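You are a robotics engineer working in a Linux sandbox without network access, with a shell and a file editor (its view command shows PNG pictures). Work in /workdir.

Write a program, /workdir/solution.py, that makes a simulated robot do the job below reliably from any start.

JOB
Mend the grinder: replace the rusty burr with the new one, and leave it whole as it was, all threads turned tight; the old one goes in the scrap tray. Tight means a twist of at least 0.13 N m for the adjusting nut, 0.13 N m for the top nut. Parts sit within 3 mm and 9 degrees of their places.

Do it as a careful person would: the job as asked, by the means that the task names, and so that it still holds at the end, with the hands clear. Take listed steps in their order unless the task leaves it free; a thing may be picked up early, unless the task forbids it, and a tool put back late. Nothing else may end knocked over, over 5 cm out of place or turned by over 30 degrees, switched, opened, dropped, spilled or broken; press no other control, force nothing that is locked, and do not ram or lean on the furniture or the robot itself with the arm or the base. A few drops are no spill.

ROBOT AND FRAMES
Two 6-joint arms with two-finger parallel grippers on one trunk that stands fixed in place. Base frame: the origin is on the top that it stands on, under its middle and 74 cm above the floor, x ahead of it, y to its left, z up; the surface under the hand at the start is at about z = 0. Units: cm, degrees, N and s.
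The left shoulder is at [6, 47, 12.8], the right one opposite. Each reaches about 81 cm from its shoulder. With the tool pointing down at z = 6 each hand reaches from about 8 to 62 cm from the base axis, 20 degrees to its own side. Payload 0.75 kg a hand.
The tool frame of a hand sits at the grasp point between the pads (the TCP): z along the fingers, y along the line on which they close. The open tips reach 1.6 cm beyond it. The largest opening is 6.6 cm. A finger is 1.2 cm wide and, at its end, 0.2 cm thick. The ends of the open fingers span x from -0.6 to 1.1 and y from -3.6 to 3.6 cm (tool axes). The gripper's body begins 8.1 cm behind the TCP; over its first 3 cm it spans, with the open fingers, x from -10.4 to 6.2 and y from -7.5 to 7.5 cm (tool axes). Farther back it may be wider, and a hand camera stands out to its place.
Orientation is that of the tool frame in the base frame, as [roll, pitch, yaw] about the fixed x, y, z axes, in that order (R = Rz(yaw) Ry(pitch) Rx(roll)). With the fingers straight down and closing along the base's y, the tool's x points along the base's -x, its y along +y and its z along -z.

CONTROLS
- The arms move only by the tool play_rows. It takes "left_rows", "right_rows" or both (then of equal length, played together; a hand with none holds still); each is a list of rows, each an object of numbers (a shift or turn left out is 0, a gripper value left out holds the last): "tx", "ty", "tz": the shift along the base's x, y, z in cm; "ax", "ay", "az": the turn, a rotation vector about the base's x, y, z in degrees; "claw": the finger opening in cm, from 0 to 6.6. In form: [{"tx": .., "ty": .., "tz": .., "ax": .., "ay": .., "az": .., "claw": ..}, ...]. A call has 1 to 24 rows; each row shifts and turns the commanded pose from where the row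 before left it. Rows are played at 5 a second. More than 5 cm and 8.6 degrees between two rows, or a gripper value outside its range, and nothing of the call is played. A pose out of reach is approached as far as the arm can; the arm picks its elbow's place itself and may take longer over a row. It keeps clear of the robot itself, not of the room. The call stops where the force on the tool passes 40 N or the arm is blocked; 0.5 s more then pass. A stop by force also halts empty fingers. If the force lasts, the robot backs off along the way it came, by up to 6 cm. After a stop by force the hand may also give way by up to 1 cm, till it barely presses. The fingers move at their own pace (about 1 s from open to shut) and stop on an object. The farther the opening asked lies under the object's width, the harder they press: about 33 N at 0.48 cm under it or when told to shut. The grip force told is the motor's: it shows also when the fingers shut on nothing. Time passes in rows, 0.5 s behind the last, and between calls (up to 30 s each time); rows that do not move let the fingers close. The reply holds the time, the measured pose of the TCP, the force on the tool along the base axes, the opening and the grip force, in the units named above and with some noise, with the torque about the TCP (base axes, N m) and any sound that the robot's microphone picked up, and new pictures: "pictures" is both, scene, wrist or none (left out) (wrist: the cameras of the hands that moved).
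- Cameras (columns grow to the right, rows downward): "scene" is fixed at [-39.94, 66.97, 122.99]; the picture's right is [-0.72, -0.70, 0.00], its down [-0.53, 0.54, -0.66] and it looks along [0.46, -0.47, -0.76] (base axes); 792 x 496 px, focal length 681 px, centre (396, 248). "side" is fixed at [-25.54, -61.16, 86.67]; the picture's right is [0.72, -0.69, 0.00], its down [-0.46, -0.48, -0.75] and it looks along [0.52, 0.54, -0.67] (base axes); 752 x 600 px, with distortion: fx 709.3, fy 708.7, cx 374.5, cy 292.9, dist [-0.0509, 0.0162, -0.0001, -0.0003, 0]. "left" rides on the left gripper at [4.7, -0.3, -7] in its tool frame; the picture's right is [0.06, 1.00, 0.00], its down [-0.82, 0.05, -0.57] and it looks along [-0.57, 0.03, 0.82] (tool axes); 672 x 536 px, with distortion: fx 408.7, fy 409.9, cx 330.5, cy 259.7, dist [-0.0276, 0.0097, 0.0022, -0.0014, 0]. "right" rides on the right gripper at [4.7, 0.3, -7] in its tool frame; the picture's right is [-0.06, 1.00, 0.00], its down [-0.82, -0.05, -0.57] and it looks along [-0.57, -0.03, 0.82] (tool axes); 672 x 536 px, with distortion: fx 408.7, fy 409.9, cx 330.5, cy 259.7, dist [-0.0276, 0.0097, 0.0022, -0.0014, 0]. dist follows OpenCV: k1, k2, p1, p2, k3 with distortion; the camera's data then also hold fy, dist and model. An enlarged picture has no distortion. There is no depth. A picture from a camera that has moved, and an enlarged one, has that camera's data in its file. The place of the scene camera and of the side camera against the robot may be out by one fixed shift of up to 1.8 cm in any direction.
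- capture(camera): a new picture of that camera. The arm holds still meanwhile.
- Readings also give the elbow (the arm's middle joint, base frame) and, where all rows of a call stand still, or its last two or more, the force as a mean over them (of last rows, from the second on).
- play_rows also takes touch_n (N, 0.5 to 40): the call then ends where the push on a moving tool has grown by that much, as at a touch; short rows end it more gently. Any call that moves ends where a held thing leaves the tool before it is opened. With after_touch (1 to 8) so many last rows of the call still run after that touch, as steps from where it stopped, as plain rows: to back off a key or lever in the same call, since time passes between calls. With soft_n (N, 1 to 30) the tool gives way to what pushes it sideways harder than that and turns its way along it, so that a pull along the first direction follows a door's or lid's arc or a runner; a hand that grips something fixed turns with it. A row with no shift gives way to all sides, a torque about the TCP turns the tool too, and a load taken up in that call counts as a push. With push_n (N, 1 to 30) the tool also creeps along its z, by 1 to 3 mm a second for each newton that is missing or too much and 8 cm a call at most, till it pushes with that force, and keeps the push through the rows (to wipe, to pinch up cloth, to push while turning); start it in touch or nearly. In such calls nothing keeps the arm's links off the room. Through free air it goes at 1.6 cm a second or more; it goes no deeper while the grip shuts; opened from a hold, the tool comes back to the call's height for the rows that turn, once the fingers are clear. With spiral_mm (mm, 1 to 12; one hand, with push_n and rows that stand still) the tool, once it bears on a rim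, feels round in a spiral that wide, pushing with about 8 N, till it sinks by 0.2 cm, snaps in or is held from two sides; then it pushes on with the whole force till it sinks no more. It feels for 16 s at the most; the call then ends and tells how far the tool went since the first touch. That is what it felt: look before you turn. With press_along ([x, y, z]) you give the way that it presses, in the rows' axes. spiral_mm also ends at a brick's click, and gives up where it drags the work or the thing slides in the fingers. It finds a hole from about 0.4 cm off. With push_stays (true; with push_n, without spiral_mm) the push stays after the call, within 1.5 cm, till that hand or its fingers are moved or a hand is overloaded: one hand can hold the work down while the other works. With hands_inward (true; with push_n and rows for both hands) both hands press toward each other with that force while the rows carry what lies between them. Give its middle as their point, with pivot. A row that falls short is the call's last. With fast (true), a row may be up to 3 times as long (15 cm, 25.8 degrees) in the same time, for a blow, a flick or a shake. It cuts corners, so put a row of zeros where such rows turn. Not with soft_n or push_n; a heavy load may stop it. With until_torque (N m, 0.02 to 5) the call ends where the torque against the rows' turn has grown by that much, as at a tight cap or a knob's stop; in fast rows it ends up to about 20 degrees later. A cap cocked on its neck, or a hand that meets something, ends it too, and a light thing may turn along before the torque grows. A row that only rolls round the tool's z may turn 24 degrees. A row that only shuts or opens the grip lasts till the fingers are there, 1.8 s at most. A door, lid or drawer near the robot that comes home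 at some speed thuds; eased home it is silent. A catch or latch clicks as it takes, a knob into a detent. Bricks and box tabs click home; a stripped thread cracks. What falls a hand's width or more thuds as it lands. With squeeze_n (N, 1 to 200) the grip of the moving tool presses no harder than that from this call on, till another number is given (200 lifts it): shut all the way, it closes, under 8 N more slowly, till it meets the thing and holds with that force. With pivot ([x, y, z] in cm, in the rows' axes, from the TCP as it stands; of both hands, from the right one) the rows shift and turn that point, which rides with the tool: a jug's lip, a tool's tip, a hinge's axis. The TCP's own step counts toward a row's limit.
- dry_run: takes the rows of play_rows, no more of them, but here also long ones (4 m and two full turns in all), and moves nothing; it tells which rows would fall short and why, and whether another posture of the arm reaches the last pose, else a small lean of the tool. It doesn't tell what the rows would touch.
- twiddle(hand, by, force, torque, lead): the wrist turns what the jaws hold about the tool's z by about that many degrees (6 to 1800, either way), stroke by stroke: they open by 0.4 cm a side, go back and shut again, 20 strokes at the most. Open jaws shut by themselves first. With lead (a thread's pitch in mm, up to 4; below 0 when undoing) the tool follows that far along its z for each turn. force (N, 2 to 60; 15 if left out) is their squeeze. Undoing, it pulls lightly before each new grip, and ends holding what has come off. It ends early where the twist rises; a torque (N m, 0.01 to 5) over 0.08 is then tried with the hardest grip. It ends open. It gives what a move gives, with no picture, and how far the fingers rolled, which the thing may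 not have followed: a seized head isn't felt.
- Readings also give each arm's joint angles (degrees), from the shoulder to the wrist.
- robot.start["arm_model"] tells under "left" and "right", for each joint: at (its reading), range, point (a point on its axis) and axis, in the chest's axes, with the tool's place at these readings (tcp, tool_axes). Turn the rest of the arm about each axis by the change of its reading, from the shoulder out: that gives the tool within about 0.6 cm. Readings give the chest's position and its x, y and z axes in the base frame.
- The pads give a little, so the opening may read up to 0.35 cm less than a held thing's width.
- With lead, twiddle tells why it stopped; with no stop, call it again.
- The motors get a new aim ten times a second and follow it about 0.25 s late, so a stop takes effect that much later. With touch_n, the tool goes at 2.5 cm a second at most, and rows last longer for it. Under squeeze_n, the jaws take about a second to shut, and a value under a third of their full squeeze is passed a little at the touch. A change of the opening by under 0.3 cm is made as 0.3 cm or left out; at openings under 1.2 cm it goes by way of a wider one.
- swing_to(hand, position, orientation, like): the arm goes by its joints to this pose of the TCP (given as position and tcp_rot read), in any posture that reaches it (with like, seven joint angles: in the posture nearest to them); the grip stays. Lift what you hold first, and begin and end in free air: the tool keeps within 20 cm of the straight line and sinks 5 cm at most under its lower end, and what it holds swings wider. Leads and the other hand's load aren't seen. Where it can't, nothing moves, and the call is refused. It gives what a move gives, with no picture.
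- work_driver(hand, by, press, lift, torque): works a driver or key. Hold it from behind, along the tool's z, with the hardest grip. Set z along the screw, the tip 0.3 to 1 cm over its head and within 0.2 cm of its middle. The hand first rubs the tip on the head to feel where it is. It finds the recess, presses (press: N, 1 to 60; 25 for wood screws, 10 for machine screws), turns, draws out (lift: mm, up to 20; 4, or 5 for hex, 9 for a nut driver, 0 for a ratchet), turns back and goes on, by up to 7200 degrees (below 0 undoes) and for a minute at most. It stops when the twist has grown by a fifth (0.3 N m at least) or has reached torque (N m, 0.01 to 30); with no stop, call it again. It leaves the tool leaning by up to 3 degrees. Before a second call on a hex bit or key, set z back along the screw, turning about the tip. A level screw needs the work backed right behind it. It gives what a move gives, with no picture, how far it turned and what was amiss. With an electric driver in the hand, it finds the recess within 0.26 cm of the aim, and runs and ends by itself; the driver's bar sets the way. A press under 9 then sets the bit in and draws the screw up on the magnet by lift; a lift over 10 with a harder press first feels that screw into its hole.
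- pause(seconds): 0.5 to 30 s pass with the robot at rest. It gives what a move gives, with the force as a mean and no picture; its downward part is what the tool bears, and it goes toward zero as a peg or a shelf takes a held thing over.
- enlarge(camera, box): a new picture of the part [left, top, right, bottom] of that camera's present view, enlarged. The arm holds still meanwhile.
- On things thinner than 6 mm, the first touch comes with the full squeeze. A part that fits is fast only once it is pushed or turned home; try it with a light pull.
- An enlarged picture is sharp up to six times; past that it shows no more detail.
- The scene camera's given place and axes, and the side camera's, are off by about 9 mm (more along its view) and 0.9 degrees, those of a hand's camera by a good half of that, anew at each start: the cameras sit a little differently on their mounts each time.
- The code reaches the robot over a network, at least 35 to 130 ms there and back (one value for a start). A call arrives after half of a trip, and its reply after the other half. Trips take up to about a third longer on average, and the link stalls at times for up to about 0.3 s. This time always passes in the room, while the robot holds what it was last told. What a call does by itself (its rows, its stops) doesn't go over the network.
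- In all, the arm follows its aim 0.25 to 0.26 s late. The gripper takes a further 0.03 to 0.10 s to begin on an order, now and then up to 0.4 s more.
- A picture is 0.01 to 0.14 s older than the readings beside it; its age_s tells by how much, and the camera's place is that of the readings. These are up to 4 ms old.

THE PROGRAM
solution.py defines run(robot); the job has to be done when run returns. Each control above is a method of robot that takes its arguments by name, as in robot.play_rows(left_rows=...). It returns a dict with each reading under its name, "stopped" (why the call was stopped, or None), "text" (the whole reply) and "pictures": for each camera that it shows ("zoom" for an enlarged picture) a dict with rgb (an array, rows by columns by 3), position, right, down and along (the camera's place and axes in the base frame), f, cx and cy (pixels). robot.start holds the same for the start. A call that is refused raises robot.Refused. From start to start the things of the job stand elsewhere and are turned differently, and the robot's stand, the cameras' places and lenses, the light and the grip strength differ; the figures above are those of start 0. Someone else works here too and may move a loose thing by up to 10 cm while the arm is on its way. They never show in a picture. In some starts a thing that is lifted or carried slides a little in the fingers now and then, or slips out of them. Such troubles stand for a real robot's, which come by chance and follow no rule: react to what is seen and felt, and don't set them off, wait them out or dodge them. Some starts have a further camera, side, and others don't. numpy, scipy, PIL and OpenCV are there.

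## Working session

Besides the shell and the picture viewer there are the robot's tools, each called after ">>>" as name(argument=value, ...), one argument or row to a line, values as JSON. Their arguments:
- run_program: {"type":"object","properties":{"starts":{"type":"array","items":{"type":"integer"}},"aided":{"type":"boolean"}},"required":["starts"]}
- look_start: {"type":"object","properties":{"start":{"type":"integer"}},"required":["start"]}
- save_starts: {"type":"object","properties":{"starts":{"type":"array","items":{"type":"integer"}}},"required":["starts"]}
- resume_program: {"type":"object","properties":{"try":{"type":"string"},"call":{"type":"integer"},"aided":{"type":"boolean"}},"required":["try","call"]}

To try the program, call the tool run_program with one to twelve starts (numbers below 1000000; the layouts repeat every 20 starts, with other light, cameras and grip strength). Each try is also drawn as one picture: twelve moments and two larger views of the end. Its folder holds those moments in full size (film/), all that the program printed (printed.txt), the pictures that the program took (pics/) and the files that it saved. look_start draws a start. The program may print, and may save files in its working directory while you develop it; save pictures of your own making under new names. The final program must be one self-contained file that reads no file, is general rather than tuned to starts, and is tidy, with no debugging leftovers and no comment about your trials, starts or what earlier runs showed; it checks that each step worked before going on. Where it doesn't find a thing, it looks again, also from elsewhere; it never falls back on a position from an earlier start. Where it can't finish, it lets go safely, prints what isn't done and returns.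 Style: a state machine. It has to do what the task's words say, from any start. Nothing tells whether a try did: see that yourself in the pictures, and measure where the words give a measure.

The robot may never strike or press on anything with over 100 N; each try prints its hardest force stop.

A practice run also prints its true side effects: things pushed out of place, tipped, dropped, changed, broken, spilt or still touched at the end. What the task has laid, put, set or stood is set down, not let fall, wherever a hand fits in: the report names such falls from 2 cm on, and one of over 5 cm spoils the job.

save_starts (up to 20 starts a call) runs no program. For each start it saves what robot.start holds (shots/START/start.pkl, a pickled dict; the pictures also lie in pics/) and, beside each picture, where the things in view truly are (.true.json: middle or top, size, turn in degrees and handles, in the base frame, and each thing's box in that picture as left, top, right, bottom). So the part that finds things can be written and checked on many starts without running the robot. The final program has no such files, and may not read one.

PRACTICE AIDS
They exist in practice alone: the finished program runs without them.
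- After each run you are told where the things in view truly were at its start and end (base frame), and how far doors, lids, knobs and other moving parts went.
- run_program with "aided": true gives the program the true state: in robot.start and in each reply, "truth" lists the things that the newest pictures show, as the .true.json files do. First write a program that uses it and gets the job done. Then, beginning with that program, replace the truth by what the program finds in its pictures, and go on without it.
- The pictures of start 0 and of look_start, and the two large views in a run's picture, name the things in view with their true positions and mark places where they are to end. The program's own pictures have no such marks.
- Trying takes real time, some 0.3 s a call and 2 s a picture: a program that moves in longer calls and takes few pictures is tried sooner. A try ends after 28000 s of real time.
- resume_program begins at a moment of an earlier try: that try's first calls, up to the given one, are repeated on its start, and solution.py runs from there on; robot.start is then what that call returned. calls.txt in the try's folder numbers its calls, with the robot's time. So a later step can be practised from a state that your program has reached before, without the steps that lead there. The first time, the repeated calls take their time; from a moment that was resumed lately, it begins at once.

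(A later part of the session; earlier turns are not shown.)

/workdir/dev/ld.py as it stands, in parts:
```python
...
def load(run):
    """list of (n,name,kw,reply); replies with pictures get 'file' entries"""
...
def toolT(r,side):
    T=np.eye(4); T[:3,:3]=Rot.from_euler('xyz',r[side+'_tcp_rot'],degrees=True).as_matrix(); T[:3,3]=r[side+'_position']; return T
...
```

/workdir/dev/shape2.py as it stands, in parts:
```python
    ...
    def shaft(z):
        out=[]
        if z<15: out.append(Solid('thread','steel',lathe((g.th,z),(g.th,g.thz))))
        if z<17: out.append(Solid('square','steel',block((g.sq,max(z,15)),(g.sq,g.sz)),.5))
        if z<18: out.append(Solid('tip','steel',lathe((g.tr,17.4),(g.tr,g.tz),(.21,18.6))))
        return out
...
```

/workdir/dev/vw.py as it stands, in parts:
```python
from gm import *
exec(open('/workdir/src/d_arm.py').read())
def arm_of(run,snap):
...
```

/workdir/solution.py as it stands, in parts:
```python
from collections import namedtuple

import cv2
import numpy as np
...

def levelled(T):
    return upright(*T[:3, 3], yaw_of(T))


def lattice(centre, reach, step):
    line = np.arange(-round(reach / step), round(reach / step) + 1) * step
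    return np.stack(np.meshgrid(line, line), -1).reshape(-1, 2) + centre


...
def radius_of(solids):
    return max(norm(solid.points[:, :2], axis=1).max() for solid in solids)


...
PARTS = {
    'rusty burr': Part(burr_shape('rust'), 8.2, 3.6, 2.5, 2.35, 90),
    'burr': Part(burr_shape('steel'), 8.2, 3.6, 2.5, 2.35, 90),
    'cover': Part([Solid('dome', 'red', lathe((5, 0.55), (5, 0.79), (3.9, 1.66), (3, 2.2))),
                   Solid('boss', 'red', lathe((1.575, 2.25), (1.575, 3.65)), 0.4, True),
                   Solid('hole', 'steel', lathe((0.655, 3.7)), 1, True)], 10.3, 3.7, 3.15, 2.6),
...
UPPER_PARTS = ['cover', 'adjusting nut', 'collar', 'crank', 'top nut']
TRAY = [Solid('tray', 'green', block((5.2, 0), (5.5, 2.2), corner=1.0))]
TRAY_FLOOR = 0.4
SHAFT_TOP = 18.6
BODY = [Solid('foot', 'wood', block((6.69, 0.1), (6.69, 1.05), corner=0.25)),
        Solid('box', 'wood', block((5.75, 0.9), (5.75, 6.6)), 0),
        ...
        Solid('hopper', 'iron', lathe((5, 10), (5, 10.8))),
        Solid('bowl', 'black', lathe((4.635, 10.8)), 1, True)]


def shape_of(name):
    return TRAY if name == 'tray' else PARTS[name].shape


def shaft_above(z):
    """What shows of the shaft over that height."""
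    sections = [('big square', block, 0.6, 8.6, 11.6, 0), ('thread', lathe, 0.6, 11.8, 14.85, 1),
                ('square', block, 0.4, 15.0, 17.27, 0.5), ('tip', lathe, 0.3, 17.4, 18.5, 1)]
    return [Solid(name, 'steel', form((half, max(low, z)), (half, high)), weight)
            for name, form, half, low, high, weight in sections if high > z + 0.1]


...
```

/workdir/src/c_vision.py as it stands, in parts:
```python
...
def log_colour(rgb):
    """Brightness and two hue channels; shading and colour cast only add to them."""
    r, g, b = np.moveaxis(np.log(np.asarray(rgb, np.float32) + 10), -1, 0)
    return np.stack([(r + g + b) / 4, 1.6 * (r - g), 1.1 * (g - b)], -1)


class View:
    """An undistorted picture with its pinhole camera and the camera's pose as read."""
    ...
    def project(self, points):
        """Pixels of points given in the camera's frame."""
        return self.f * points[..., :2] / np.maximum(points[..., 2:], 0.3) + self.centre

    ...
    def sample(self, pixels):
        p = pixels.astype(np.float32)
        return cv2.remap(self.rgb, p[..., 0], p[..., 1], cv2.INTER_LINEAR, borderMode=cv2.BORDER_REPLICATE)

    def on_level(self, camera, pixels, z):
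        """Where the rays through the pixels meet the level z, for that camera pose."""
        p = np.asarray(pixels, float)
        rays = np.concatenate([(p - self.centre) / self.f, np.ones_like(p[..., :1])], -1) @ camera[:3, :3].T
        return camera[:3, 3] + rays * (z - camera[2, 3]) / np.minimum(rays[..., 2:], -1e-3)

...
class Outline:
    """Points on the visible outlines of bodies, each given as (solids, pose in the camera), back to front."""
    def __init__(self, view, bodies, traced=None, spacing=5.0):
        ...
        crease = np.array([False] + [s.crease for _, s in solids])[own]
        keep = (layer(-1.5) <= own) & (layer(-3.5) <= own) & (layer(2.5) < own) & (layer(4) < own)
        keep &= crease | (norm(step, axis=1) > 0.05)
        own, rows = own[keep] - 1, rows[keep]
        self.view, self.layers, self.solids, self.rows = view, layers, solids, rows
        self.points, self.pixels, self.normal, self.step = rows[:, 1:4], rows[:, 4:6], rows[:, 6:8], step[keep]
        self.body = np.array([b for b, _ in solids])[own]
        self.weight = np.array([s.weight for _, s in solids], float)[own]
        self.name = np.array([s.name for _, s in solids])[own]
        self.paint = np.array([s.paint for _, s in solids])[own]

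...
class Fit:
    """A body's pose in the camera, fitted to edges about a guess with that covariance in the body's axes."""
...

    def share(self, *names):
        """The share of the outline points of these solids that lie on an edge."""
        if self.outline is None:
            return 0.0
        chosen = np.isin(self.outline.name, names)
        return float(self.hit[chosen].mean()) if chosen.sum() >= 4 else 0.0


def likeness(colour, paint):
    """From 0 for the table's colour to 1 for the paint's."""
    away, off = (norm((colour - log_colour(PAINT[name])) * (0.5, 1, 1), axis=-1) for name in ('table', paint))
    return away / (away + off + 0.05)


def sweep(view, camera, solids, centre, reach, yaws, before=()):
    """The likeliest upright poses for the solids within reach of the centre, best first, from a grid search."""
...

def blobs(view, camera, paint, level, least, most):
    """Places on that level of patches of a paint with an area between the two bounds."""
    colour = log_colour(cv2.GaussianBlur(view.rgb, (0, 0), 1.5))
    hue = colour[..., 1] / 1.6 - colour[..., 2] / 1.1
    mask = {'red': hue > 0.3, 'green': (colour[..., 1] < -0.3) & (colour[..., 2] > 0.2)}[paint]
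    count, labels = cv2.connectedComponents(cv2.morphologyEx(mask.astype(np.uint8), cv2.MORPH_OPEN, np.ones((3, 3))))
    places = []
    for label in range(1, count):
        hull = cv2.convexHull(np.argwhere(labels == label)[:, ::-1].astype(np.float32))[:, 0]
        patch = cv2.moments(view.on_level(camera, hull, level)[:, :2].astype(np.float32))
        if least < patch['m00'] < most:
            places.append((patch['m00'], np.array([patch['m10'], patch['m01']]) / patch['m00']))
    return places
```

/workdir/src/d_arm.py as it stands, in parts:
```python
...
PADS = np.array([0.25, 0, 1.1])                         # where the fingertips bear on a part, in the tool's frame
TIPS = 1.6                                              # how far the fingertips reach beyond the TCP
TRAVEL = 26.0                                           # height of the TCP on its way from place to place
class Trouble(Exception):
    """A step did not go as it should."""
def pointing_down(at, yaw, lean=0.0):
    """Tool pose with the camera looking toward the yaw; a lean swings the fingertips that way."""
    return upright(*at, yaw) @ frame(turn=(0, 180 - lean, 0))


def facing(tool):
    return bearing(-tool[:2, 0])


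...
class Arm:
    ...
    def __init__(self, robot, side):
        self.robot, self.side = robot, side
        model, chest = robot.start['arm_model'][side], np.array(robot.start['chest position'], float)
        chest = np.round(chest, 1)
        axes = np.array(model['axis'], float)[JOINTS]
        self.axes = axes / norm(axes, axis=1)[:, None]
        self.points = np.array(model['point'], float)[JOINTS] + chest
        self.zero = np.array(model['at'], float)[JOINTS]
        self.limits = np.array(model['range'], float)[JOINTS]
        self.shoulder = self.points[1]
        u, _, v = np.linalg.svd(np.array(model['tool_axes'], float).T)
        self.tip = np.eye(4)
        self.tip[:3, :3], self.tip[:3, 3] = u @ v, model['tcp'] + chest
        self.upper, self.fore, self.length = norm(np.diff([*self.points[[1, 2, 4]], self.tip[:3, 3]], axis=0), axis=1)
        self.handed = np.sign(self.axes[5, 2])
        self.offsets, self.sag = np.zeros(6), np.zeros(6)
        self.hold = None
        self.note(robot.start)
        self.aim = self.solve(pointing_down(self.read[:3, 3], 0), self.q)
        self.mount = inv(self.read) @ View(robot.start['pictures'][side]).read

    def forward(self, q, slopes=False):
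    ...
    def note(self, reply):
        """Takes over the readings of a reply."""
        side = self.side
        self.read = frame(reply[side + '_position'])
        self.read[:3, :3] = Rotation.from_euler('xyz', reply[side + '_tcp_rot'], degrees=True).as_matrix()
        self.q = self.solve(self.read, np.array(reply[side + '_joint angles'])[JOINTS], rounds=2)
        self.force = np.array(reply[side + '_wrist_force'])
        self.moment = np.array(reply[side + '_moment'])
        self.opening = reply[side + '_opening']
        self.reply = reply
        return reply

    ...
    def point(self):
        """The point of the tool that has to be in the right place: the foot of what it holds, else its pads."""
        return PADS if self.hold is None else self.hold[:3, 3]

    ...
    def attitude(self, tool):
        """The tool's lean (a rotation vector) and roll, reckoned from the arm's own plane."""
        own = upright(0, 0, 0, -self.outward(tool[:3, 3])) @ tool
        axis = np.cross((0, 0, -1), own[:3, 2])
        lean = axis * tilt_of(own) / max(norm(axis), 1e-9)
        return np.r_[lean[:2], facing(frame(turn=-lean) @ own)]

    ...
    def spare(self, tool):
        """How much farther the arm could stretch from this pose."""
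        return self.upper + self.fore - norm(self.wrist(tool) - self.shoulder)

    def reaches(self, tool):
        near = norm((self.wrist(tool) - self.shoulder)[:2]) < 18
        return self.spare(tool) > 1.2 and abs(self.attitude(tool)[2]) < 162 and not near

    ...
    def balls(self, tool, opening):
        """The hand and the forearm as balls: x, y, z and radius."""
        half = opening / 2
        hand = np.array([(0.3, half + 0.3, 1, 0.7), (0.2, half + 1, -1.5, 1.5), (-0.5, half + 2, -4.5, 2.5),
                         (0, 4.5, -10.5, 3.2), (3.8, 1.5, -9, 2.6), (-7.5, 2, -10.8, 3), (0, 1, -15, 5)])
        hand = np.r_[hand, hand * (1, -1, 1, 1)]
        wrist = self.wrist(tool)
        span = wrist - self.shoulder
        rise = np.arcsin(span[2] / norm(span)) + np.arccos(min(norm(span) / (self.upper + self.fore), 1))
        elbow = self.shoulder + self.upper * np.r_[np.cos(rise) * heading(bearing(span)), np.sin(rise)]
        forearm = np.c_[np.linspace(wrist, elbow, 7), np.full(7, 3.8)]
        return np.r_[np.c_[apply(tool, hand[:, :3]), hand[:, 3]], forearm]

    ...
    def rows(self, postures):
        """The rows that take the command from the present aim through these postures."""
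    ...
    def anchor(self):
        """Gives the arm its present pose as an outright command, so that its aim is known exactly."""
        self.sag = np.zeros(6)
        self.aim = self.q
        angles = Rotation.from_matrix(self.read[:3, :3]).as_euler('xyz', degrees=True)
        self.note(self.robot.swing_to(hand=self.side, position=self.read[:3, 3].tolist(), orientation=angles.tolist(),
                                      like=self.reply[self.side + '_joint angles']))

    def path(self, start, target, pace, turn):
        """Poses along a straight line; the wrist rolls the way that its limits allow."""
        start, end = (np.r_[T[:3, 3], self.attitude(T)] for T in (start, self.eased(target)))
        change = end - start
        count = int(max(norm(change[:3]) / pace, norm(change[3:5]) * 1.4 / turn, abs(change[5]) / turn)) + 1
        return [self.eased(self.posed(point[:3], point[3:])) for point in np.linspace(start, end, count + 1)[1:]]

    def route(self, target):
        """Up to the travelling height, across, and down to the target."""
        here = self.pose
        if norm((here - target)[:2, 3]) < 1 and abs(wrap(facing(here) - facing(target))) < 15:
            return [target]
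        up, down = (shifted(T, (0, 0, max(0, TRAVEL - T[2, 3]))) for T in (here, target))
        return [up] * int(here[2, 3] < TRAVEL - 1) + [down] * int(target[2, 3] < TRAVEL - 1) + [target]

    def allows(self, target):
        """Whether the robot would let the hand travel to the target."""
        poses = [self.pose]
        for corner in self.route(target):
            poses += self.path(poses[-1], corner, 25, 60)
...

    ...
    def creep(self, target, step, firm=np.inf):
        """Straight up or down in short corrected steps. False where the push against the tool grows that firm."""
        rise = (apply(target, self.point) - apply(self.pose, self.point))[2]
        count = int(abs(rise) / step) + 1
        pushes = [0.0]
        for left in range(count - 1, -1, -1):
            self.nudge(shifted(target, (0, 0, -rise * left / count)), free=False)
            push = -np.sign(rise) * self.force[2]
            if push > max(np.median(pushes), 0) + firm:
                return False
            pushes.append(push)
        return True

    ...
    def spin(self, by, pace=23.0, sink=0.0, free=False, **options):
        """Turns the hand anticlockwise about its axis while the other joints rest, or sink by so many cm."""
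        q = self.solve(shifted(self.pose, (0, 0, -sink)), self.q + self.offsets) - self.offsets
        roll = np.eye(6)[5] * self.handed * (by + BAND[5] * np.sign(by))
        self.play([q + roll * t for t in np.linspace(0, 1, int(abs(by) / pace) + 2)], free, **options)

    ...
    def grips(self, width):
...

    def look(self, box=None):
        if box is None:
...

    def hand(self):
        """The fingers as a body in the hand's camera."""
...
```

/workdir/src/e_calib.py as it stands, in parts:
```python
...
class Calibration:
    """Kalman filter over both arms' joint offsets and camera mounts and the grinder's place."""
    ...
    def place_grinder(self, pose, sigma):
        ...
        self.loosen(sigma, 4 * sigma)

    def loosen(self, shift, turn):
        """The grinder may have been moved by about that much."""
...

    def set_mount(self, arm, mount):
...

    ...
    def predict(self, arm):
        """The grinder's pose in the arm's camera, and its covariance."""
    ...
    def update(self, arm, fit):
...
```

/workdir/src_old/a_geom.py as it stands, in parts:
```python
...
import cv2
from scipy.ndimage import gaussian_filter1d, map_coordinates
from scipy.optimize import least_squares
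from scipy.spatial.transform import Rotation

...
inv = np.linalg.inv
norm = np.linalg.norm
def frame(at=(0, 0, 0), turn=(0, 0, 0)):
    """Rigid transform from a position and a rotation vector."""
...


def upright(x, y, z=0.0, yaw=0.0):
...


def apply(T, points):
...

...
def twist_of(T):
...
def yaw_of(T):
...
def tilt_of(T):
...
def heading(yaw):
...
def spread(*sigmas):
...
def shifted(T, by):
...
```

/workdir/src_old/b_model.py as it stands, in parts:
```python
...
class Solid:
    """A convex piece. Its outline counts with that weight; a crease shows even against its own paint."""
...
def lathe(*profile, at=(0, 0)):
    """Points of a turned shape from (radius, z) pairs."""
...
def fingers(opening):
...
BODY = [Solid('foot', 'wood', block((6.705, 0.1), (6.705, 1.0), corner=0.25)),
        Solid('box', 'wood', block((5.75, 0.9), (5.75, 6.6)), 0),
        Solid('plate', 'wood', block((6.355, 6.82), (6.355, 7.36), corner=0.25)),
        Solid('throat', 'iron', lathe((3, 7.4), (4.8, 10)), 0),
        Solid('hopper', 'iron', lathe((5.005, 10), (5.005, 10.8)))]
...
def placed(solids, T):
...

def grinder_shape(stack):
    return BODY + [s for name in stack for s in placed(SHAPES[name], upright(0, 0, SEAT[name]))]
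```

```bash
cd /workdir && python - <<'E'
s=open('src/a_geom.py').read()
s=s.replace("from collections import namedtuple\n","from collections import namedtuple\nfrom contextlib import suppress\n")
s=s.replace("from scipy.ndimage import gaussian_filter1d, map_coordinates\nfrom scipy.optimize import least_squares\n","from scipy.ndimage import binary_closing, distance_transform_edt, gaussian_filter1d, map_coordinates\nfrom scipy.spatial import cKDTree\n")
s=s.replace('''def levelled(T):''','''def raised(T, by):
    return shifted(T, (0, 0, by))


def levelled(T):''')
open('src/a_geom.py','w').write(s)

s=open('src/b_model.py').read()
old=s[s.index("def grinder_shape"):]
s=s.replace(old,'''def grinder_shape(stack, unsure=None):
    """The grinder with parts at these heights on its shaft. Only what is sure to be in place counts for its outline."""
    solids, top = list(BODY), 0
    for name, height in stack.items():
        for solid in placed(PARTS[name].shape, upright(0, 0, height)):
            loose = name == unsure or solid.name in ('arm', 'knob', 'cone')
            solids += [] if solid.name == 'hole' else [solid._replace(weight=0 if loose else solid.weight)]
        top = height + PARTS[name].height
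    return solids + shaft_above(top)


def columns(solids):
    """The room that solids take up on the table, as points with the height of their tops."""
    points = []
    for solid in solids:
        rim = cv2.convexHull(solid.points[:, :2].astype(np.float32))
        grid = lattice(rim[:, 0].mean(0), np.ptp(rim[:, 0], axis=0).max() / 2, 0.8)
        inside = [point for point in grid if cv2.pointPolygonTest(rim, point.tolist(), False) > 0]
        points += [(*point, solid.points[:, 2].max()) for point in [*rim[::3, 0], *inside]]
    return np.array(points)


''')
s=s.replace('''        Solid('bowl', 'black', lathe((4.635, 10.8)), 1, True)]
''','''        Solid('bowl', 'black', lathe((4.635, 10.8)), 1, True)]
TRUNK = [Solid('trunk', 'iron', lathe((radius, top), at=(x, 0))) for x, radius, top in
         ((0, 5, 5), (0, 3.2, 13), (-1, 2, 60))]
''')
s=s.replace("SHAFT_TOP = 18.6\n","CLEAR = 19.1        # a part whose foot is this high is off the shaft\n")
s=s.replace('''def shape_of(name):
    return TRAY if name == 'tray' else PARTS[name].shape
''','''def shape_of(name):
    return TRAY if name == 'tray' else PARTS[name].shape


def period_of(name):
    return 90 if name == 'tray' else PARTS[name].period
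''')
open('src/b_model.py','w').write(s)

s=open('src/c_vision.py').read()
old=s[s.index("def blobs("):]
s=s.replace(old,'''def red_patches(view, camera, level):
    """The area and the middle of each red patch, taken to lie on that level."""
    colour = log_colour(cv2.GaussianBlur(view.rgb, (0, 0), 1.5))
    mask = (colour[..., 1] / 1.6 - colour[..., 2] / 1.1 > 0.3).astype(np.uint8)
    count, labels = cv2.connectedComponents(cv2.morphologyEx(mask, cv2.MORPH_OPEN, np.ones((3, 3))))
    patches = []
    for label in range(1, count):
        hull = cv2.convexHull(np.argwhere(labels == label)[:, ::-1].astype(np.float32))[:, 0]
        patch = cv2.moments(view.on_level(camera, hull, level)[:, :2].astype(np.float32))
        patches += [(patch['m00'], np.array([patch['m10'], patch['m01']]) / patch['m00'])] if patch['m00'] > 1 else []
    return patches


def best(fits, least=8):
    """The best supported of the fits that rest on enough outline points, or None."""
    return max((fit for fit in fits if len(fit.hit) >= least), key=lambda fit: fit.support, default=None)


def sound(fit, support):
    return fit is not None and fit.support >= support


''')
old=s[s.index("    def share(self"):s.index("def likeness")]
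s=s.replace("\n"+old,"\n\n")
s=s.replace("        self.name = np.array([s.name for _, s in solids])[own]\n","")
open('src/c_vision.py','w').write(s)

s=open('src/d_arm.py').read()
old=s[s.index("        self.note(self.robot.swing_to("):s.index("    def path(self")]
s=s.replace(old,'''        with suppress(self.robot.Refused):
            self.note(self.robot.swing_to(hand=self.side, position=self.read[:3, 3].tolist(),
                                          orientation=angles.tolist(), like=self.reply[self.side + '_joint angles']))

''')
s=s.replace("        self.moment = np.array(reply[side + '_moment'])\n","        self.twist = -np.dot(reply[side + '_moment'], self.read[:3, 2])\n")
s=s.replace("(shifted(T, (0, 0, max(0, TRAVEL - T[2, 3]))) for","(raised(T, max(0, TRAVEL - T[2, 3])) for")
s=s.replace("shifted(target, (0, 0, -rise * left / count))","raised(target, -rise * left / count)").replace("shifted(self.pose, (0, 0, -sink))","raised(self.pose, -sink)")
s=s.replace('''        """The hand and the forearm as balls: x, y, z and radius."""''','''        """The forearm and the hand as balls: x, y, z and radius."""''')
open('src/d_arm.py','w').write(s)
E
cat > src/f_scene.py <<'E'
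# ---------------------------------------------------------------- what is where

MIDDLE, EXTENT = np.array([20.0, 0.0]), 45      # the part of the table that is mapped
CELLS = lattice(MIDDLE, EXTENT, 1)


class Shot(namedtuple('Shot', 'arm q view front')):
    """A hand camera's picture with the arm's posture and what was in the hand."""

    @property
    def camera(self):
        return self.arm.forward(self.q + self.arm.offsets) @ self.arm.mount


class Scene:
    """What is known of the grinder, the loose things and the table, and how it is found out."""

    def __init__(self, arms):
        self.calibration = Calibration(arms)
        self.stack = {name: PARTS[name].seat for name in ['rusty burr', *UPPER_PARTS]}
        self.lying = {name: upright(*MIDDLE) for name in ('tray', 'burr')}
        self.missing = set(self.lying)
        self.held = None
        self.bare = None

    @property
    def grinder(self):
        return self.calibration.grinder

    @property
    def top(self):
        return [None, *self.stack][-1]

    def on_shaft(self, z, yaw=0.0):
        return self.grinder @ upright(0, 0, z, yaw)

    def front(self, arm):
        """What rides in front of the arm's camera."""
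        held = [] if arm.hold is None else [(shape_of(self.held), inv(arm.mount) @ arm.hold)]
        return [*held, arm.hand()]

    def shoot(self, arm):
        return Shot(arm, arm.q, arm.look(), self.front(arm))

    def obstacles(self, *without):
        solids = TRUNK + placed(grinder_shape(self.stack), self.grinder)
        for name in set(self.lying) - self.missing - set(without):
            solids += placed(shape_of(name), self.lying[name])
        return columns(solids)

    # ---- the first survey

    def fit_mount(self, arm, shots):
        """Finds how the camera sits on the hand from the fingers, which alone stay dark in all its pictures."""
        view = copy(shots[0].view)
        view.rgb = np.max([shot.view.rgb for shot in shots], 0)
        fit = best(Fit(view, *arm.hand(), spread(0.5, 0.5, 0.6, 0.3, 0.3, 0.3), reach) for reach in (70, 40))
        if not sound(fit, 0.85):
            raise Trouble(f'the {arm.side} fingers are not to be made out')
        self.calibration.set_mount(arm, inv(fit.pose))

    def guess_grinder(self, views):
        """Places the grinder where most of the (view, camera) pairs show a red patch as large as its cover."""
        places = [place for view, camera in views for area, place in red_patches(view, camera, 11.5)
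                  if 35 < area < 110 and np.abs(place - MIDDLE).max() < EXTENT]
        if not places:
            raise Trouble('the grinder is not in sight')
        groups = [[other for other in places if norm(other - place) < 6] for place in places]
        self.calibration.place_grinder(upright(*np.median(max(groups, key=len), 0)), 3)

    def calibrate(self, arm, first):
        """Takes a picture of the grinder at rest and learns the arm's errors from it."""
        shot = self.shoot(arm)
        fit = self.match(shot, grinder_shape(self.stack), 7, 48 if first else 18)
        if first:
            self.calibration.place_grinder(shot.camera @ fit.pose, 3)
        self.calibration.update(arm, fit)
        return shot

    def find_crank(self, shots):
        """Turns the grinder's frame by quarters till its x runs along the crank."""
        def evidence(yaw):
            total = 0
            for shot in shots:
                grinder = inv(shot.camera) @ self.grinder
                fit = Fit(shot.view, PARTS['crank'].shape, grinder @ upright(0, 0, self.stack['crank'], yaw),
                          spread(0.1, 0.1, 0.1, 1, 1, 2), 6, [(BODY, grinder)], shot.front)
                total += (fit.hit - 0.5).sum()
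            return total

        self.calibration.state[-1] += max((0, 90, 180, 270), key=evidence)

    def chart(self, shots):
        """Marks the cells that show the table's own colour in any picture, or are taken up by known things."""
        bare = cKDTree(self.obstacles()[:, :2]).query(CELLS)[0] < 4
        for arm in self.calibration.arms:
            cells, colours = [], []
            for shot in (shot for shot in shots if shot.arm is arm):
                seen = apply(inv(shot.camera), np.c_[CELLS, np.zeros(len(CELLS))])
                pixels = shot.view.project(seen)
                near = norm(CELLS - shot.camera[:2, 3], axis=1) < EXTENT
                cells.append(np.flatnonzero(shot.view.inside(pixels, 3) & (seen[:, 2] > 5) & near))
                colours.append(shot.view.sample(pixels[cells[-1]] + lattice((0, 0), 2, 2)[:, None]).mean(0))
            cells, colours = np.concatenate(cells), log_colour(np.concatenate(colours))
            off = colours - np.median(colours[likeness(colours, 'black') < 0.35], 0)
            bare[cells[(norm(off[:, 1:], axis=1) < 0.06) & (np.abs(off[:, 0]) < 0.3)]] = True
        self.bare = binary_closing(bare.reshape(2 * EXTENT + 1, -1), np.ones((3, 3)))

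    def bar(self, place):
        self.bare &= (norm(CELLS - place, axis=1) > 4).reshape(self.bare.shape)

    # ---- the grinder

    def match(self, shot, solids, reach, swing):
        """Fits the grinder where it is expected or, failing that, within that reach and swing of there."""
        pose, covariance = self.calibration.predict(shot.arm)
        covariance = 4 * covariance + spread(0.1, 0.1, 0.1, 0.3, 0.3, 0.5)
        fits = [Fit(shot.view, solids, pose, covariance, 12, before=shot.front)]
        if not sound(best(fits, 60), 0.75):
            yaws = yaw_of(self.grinder) + np.arange(-swing, swing + 1, 6)
            poses = sweep(shot.view, shot.camera, solids, self.grinder[:3, 3], reach, yaws, shot.front)
            fits += [Fit(shot.view, solids, inv(shot.camera) @ pose, spread(1, 1, 1, 4, 4, 4), 18, before=shot.front)
                     for pose in poses[:4]]
        fit = best(fits, 60)
        if not sound(fit, 0.6):
            raise Trouble('the grinder is not where it was')
        return fit

    def sight(self, arm, unsure=None, reach=3, swing=12):
        """Looks at the grinder and corrects its place against the arm."""
        shot = self.shoot(arm)
        fit = self.match(shot, grinder_shape(self.stack, unsure), reach, swing)
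        change = twist_of(inv(self.grinder) @ shot.camera @ fit.pose)
        self.calibration.loosen(0.03 + 0.5 * norm(change[:2]), 0.1 + 0.5 * abs(change[5]))
        self.calibration.update(arm, fit)
        return shot

    def gauge(self, arm):
        """Looks at the grinder and measures how high its top part sits. False if the part is not on the shaft."""
        name, part = self.top, PARTS[self.top]
        shot = self.sight(arm, unsure=name)
        grinder = inv(shot.camera) @ self.grinder
        below = grinder_shape({other: z for other, z in self.stack.items() if other != name})

        def fit_at(z):
            return Fit(shot.view, part.shape, grinder @ upright(0, 0, z), spread(0.04, 0.04, 0.3, 2, 3, 6), 8,
                       [(below, grinder)], [(shaft_above(z + part.height), grinder), *shot.front])

        fit = best([fit_at(self.stack[name])])
        if not sound(fit, 0.7):
            fit = best(map(fit_at, [self.stack[name], *np.arange(part.seat, CLEAR, 0.4)]))
        if sound(fit, 0.5):
            self.stack[name] = (inv(grinder) @ fit.pose)[2, 3]
        return sound(fit, 0.5)

    def rise(self, arm):
        """How far the grinder is off the table."""
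        shot = self.shoot(arm)
        pose, covariance = self.calibration.predict(arm)
        fit = best(Fit(shot.view, grinder_shape(self.stack), pose @ upright(0, 0, z),
                       4 * covariance + spread(0.2, 0.2, 0.3, 1, 1, 1), 10, before=shot.front) for z in (0, 0.6))
        return (inv(pose) @ fit.pose)[2, 3] if sound(fit, 0.5) else 0.0

    def open_view(self, arm, tool):
        """The nearest pose beside the given one from which the held part leaves enough of the grinder in view."""
        def shown(pose):
            grinder = grinder_shape(self.stack), inv(pose @ arm.mount) @ self.grinder
            return Outline(arm.lens, [grinder, *self.front(arm)], traced=[0]).weight.sum()

        poses = [tool @ frame((0, y, 0)) for y in (0, 5, -5, 8, -8, 11, -11)]
        poses = [tool] + [shifted(tool, (*(pose - tool)[:2, 3], 0)) for pose in poses[1:]]
        poses.sort(key=lambda pose: (-min(shown(pose), 150), round(norm((pose - tool)[:2, 3])), -arm.spare(pose)))
        return next((pose for pose in poses if pose is tool or arm.allows(pose)))

    # ---- loose things

    def spot(self, name, shot, reach, support):
        """Takes the thing to lie where the picture shows it, within reach of its last place. False if it doesn't."""
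        shape, period, last = shape_of(name), period_of(name), self.lying[name]
        front = shot.front + [(grinder_shape(self.stack), inv(shot.camera) @ self.grinder)] * (reach > 15)
        step = min(22.5, 70 / radius_of(shape))
        yaws = yaw_of(last) + np.arange(-period / 2, period / 2 + 1, step)
        others = [pose[:2, 3] for other, pose in self.lying.items() if other not in (name, 'tray', *self.missing)]
        poses = [pose for pose in sweep(shot.view, shot.camera, shape, last[:3, 3], reach, yaws, front)
                 if name == 'tray' or all(norm(pose[:2, 3] - place) > 2 for place in others)]
        fit = best((Fit(shot.view, shape, inv(shot.camera) @ pose, spread(0.4, 0.4, 0.25, 0.5, 0.5, 10), 7,
                        before=front) for pose in poses[:4]), least=10 * radius_of(shape))
        if sound(fit, support):
            self.lying[name] = levelled(shot.camera @ fit.pose)
            self.missing.discard(name)
        return sound(fit, support)

    def locate(self, arm, name):
        """Finds a thing on the table under the hand, and tells how far its edge is from where it was thought to be."""
        shot, last = self.shoot(arm), self.lying[name]
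        if not (self.spot(name, shot, 2, 0.65) or self.spot(name, shot, 12, 0.75)):
            self.missing.add(name)
            raise Trouble(f'the {name} is not where it was')
        change = twist_of(inv(last) @ self.lying[name])
        return norm(change[:2]) + np.radians(abs(change[5])) * radius_of(shape_of(name))

    def measure_hold(self, arm, closely=False):
        """Measures how the part sits in the fingers."""
        part = PARTS[self.held]
        if not arm.grips(part.width):
            raise Trouble(f'the {self.held} is not held as it should be')
        view, prior = arm.look(), spread(0.3, 0.3, 0.3, 4, 4, 4)

        def fit_after(x=0.0, z=0.0, tilt=0.0):
            slide = frame(PADS + (x, 0, z), (0, tilt, 0)) @ frame(-PADS)
            return Fit(view, part.shape, inv(arm.mount) @ slide @ arm.hold, prior, 14, before=[arm.hand()])

        fit = best([fit_after()])
        if not sound(fit, 0.75):
            fit = best(fit_after(x, z, tilt) for x in (0, -0.5, 0.5) for z in (0, 0.5) for tilt in (0, -12, 12))
        if sound(fit, 0.5) and closely:
            half = view.size / 5
            middle = np.clip(view.project(apply(fit.pose, (0, 0, 0.7 * part.height))), half, view.size - half)
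            fit = best([Fit(arm.look([*(middle - half), *(middle + half)]), part.shape, fit.pose,
                            inv(inv(prior) + 0.3 * fit.information), 8, before=[arm.hand()])])
        if sound(fit, 0.5):
            arm.hold = arm.mount @ fit.pose

    def take(self, arm, name, pose):
        self.held, arm.hold = name, inv(arm.pose) @ pose
        self.stack.pop(name, None)
        self.lying.pop(name, None)

    def let_go(self, arm):
        """The name and the pose of the part that leaves the hand."""
        name, pose = self.held, arm.pose @ arm.hold
        self.held = arm.hold = None
        return name, pose


E
cat > src/g_plan.py <<'E'
# ---------------------------------------------------------------- choosing grips and places

SPARE_OPENING = 1.4     # how much wider than a part the fingers stand on their way round it
DETOUR = 6.0            # the awkwardness that is worth handing a part to the other arm


class Planner:
    """Weighs the ways to hold, fit and put down one part by how awkward they are for an arm."""

    def __init__(self, scene, name):
        self.scene, self.name, self.part = scene, name, PARTS[name]
        self.obstacles = scene.obstacles(name, *['tray'] * (name == 'rusty burr'))
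        self.room = distance_transform_edt(scene.bare) - distance_transform_edt(~scene.bare)

    def room_at(self, points):
        """How far these places are from whatever is not known to be bare table."""
        return map_coordinates(self.room, (points[:, :2] - MIDDLE + EXTENT).T[::-1], order=1, mode='nearest')

    def strain(self, arm, tool, on_table=True):
        """Infinite where the pose is out of reach or the hand would strike something."""
        if not arm.reaches(tool):
            return np.inf
        balls = arm.balls(tool, self.part.width + SPARE_OPENING)
        low = balls[balls[:, 2] - balls[:, 3] < TRAVEL]
        cost = (arm.attitude(tool)[2] / 160) ** 2 + tilt_of(tool) / 6 + 0.2 * max(0, 4 - arm.spare(tool))
        cost += 0.1 * np.clip(low[:, 3] + 2 - self.room_at(low), 0, 10).max(initial=0)
        if not on_table:
            return cost
        apart = balls[:, None, :3] - self.obstacles
        apart[..., 2] = np.maximum(apart[..., 2], 0)
        clearance = (norm(apart, axis=2).min(1) - balls[:, 3]).min()
        return cost + max(0, 2.5 - clearance) ** 2 if clearance > 0.3 else np.inf

    def holds(self):
        """Poses of the part in the hand, each with its drawback. The crank's arm is best kept in view."""
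        leans = (0, 4, 8, 12, -6, -12) if self.part.tips > 1 else (0, 4)
        faces = np.arange(-45, 46, 15) if self.part.period == 360 else np.arange(0, 360, 15)
        for face in faces:
            for lean in leans:
                tool = pointing_down((0, 0, self.part.tips + TIPS - PADS[2]), face, lean) @ frame(-PADS)
                yield inv(tool), abs(face) / 40 * (self.part.period == 360)

    def along_shaft(self, arm, hold, yaw):
        tools = [self.scene.on_shaft(z, yaw) @ inv(hold) for z in (CLEAR, self.part.seat)]
        return max(self.strain(arm, tool, False) for tool in tools) if arm.reaches(tools[0]) else np.inf

    def goal(self, arm, hold):
        """The cost and the yaw of the best way to bring the held part to where it is to end, turned as it was."""
        if self.name == 'rusty burr':
            middle = self.scene.lying['tray'][:2, 3]
            return min((self.strain(arm, upright(*middle, TRAY_FLOOR, yaw) @ inv(hold)), yaw)
                       for yaw in range(0, 360, 30))
        turned = 1.5 * (self.name in ('collar', 'cover'))
        return min((self.along_shaft(arm, hold, yaw) + turned * (yaw != 0), yaw)
                   for yaw in range(0, 360, self.part.period or 30))

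    def lift_off(self, arm):
        """The best hold for taking the part off the shaft."""
        options = [(self.along_shaft(arm, hold, 0) + drawback, hold) for hold, drawback in self.holds()]
        options = sorted((option for option in options if option[0] < np.inf), key=lambda option: option[0])
        if not options:
            raise Trouble(f'the {self.name} is out of reach')
        if self.name == 'rusty burr':
            options = [(cost + min(self.goal(arm, hold)[0], DETOUR), hold) for cost, hold in options[:30]]
        return min(options, key=lambda option: option[0])[1]

    def pick_ups(self, arms, detour):
        """Arms and holds for taking the part from the table, best first."""
        options = []
        for arm in arms:
            for hold, drawback in self.holds():
                cost = self.strain(arm, self.scene.lying[self.name] @ inv(hold)) + drawback
                options += [(cost + min(self.goal(arm, hold)[0], detour), arm, hold)] if cost < np.inf else []
        return [(arm, hold) for cost, arm, hold in sorted(options, key=lambda option: option[0]) if cost < np.inf]

    def parkings(self, arm, partner=None):
        """Poses on bare table for the held part, best first; with a partner, only those that it reaches too."""
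        spots = lattice(MIDDLE, EXTENT, 2)
        spots = spots[(spots[:, 0] > 0) & (self.room_at(spots) > 3)]
        stretch = np.max([norm(spots - each.shoulder[:2], axis=1) for each in (arm, partner or arm)], 0)
        remoteness = 0.06 * np.abs(stretch - 33) + 0.02 * norm(spots - self.scene.grinder[:2, 3], axis=1)
        others, foot = cKDTree(self.scene.obstacles()[:, :2]), columns(self.part.shape)
        upright_holds = [hold for hold, _ in self.holds() if tilt_of(hold) < 1][::2]
        options = []
        for k in np.argsort(remoteness):
            if len(options) > 8 and remoteness[k] > min(cost for cost, _ in options):
                break
            here = []
            for yaw in range(0, 360, 45):
                pose = upright(*spots[k], 0, yaw)
                taken = apply(pose, foot)
                gap = min(others.query(taken[:, :2])[0].min(), self.room_at(taken).min())
                if gap > 3:
                    here.append((0.3 * max(0, 7 - gap) + self.strain(arm, pose @ inv(arm.hold)), pose))
            cost, pose = min(here, key=lambda option: option[0], default=(np.inf, None))
            if partner and cost < np.inf:
                cost += min(self.strain(partner, pose @ inv(hold)) for hold in upright_holds)
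            options += [(cost + remoteness[k], pose)] if cost < np.inf else []
        return [pose for _, pose in sorted(options, key=lambda option: option[0])]


E
python - <<'E'
s=open('/workdir/src/a_geom.py').read()
s=s.replace("from contextlib import suppress\n","from contextlib import suppress\nfrom copy import copy\n"); open('/workdir/src/a_geom.py','w').write(s)
s=open('/workdir/src/d_arm.py').read()
s=s.replace("        self.mount = inv(self.read) @ View(robot.start['pictures'][side]).read\n","        self.lens = View(robot.start['pictures'][side])\n        self.mount = inv(self.read) @ self.lens.read\n")
open('/workdir/src/d_arm.py','w').write(s)
s=open('/workdir/src/f_scene.py').read()
s=s.replace('''        poses = [tool @ frame((0, y, 0)) for y in (0, 5, -5, 8, -8, 11, -11)]
        poses = [tool] + [shifted(tool, (*(pose - tool)[:2, 3], 0)) for pose in poses[1:]]
''','''        poses = [tool] + [shifted(tool, (*(y * heading(facing(tool) + 90)), 0)) for y in (5, -5, 8, -8, 11, -11)]
''').replace("next((pose for pose in poses if pose is tool or arm.allows(pose)))","next(pose for pose in poses if pose is tool or arm.allows(pose))")
open('/workdir/src/f_scene.py','w').write(s)
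E
python - <<'E'
import sys; sys.path.insert(0,'/workdir/dev')
from ld import *
for s in (0,14,8,13,4,9,1,6):
    L=load(f'/workdir/runs/021_start{s}'); o={'left':[],'right':[]}
    for n,name,kw,r in L:
        if name=='play_rows':
            side='left' if 'left_rows' in kw else 'right'; rows=kw[side+'_rows']
            if abs(rows[-1].get('az',0))>10: o[side].append(round(-np.dot(r[side+'_moment'],toolT(r,side)[:3,2])*-np.sign(rows[-1]['az']),2))
    print(s,o)
E
```

```text
0 {'left': [np.float64(-0.01), np.float64(0.02)], 'right': [np.float64(-0.01), np.float64(-0.02), np.float64(-0.01)]}
14 {'left': [np.float64(-0.03), np.float64(-0.01)], 'right': [np.float64(-0.01), np.float64(0.02), np.float64(-0.02)]}
8 {'left': [np.float64(0.0), np.float64(-0.02)], 'right': [np.float64(0.01), np.float64(0.01)]}
13 {'left': [np.float64(0.0), np.float64(0.04)], 'right': [np.float64(0.03), np.float64(-0.0), np.float64(0.02), np.float64(0.01)]}
4 {'left': [np.float64(0.02), np.float64(0.01)], 'right': [np.float64(-0.02), np.float64(-0.01), np.float64(-0.01)]}
9 {'left': [np.float64(-0.0), np.float64(0.0)], 'right': [np.float64(-0.04), np.float64(-0.02), np.float64(0.04), np.float64(-0.02)]}
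1 {'left': [np.float64(-0.0), np.float64(0.0)], 'right': [np.float64(-0.01), np.float64(-0.02), np.float64(-0.0), np.float64(0.01)]}
6 {'left': [np.float64(0.03), np.float64(0.01)], 'right': [np.float64(-0.06), np.float64(-0.0), np.float64(-0.05), np.float64(0.0)]}
```

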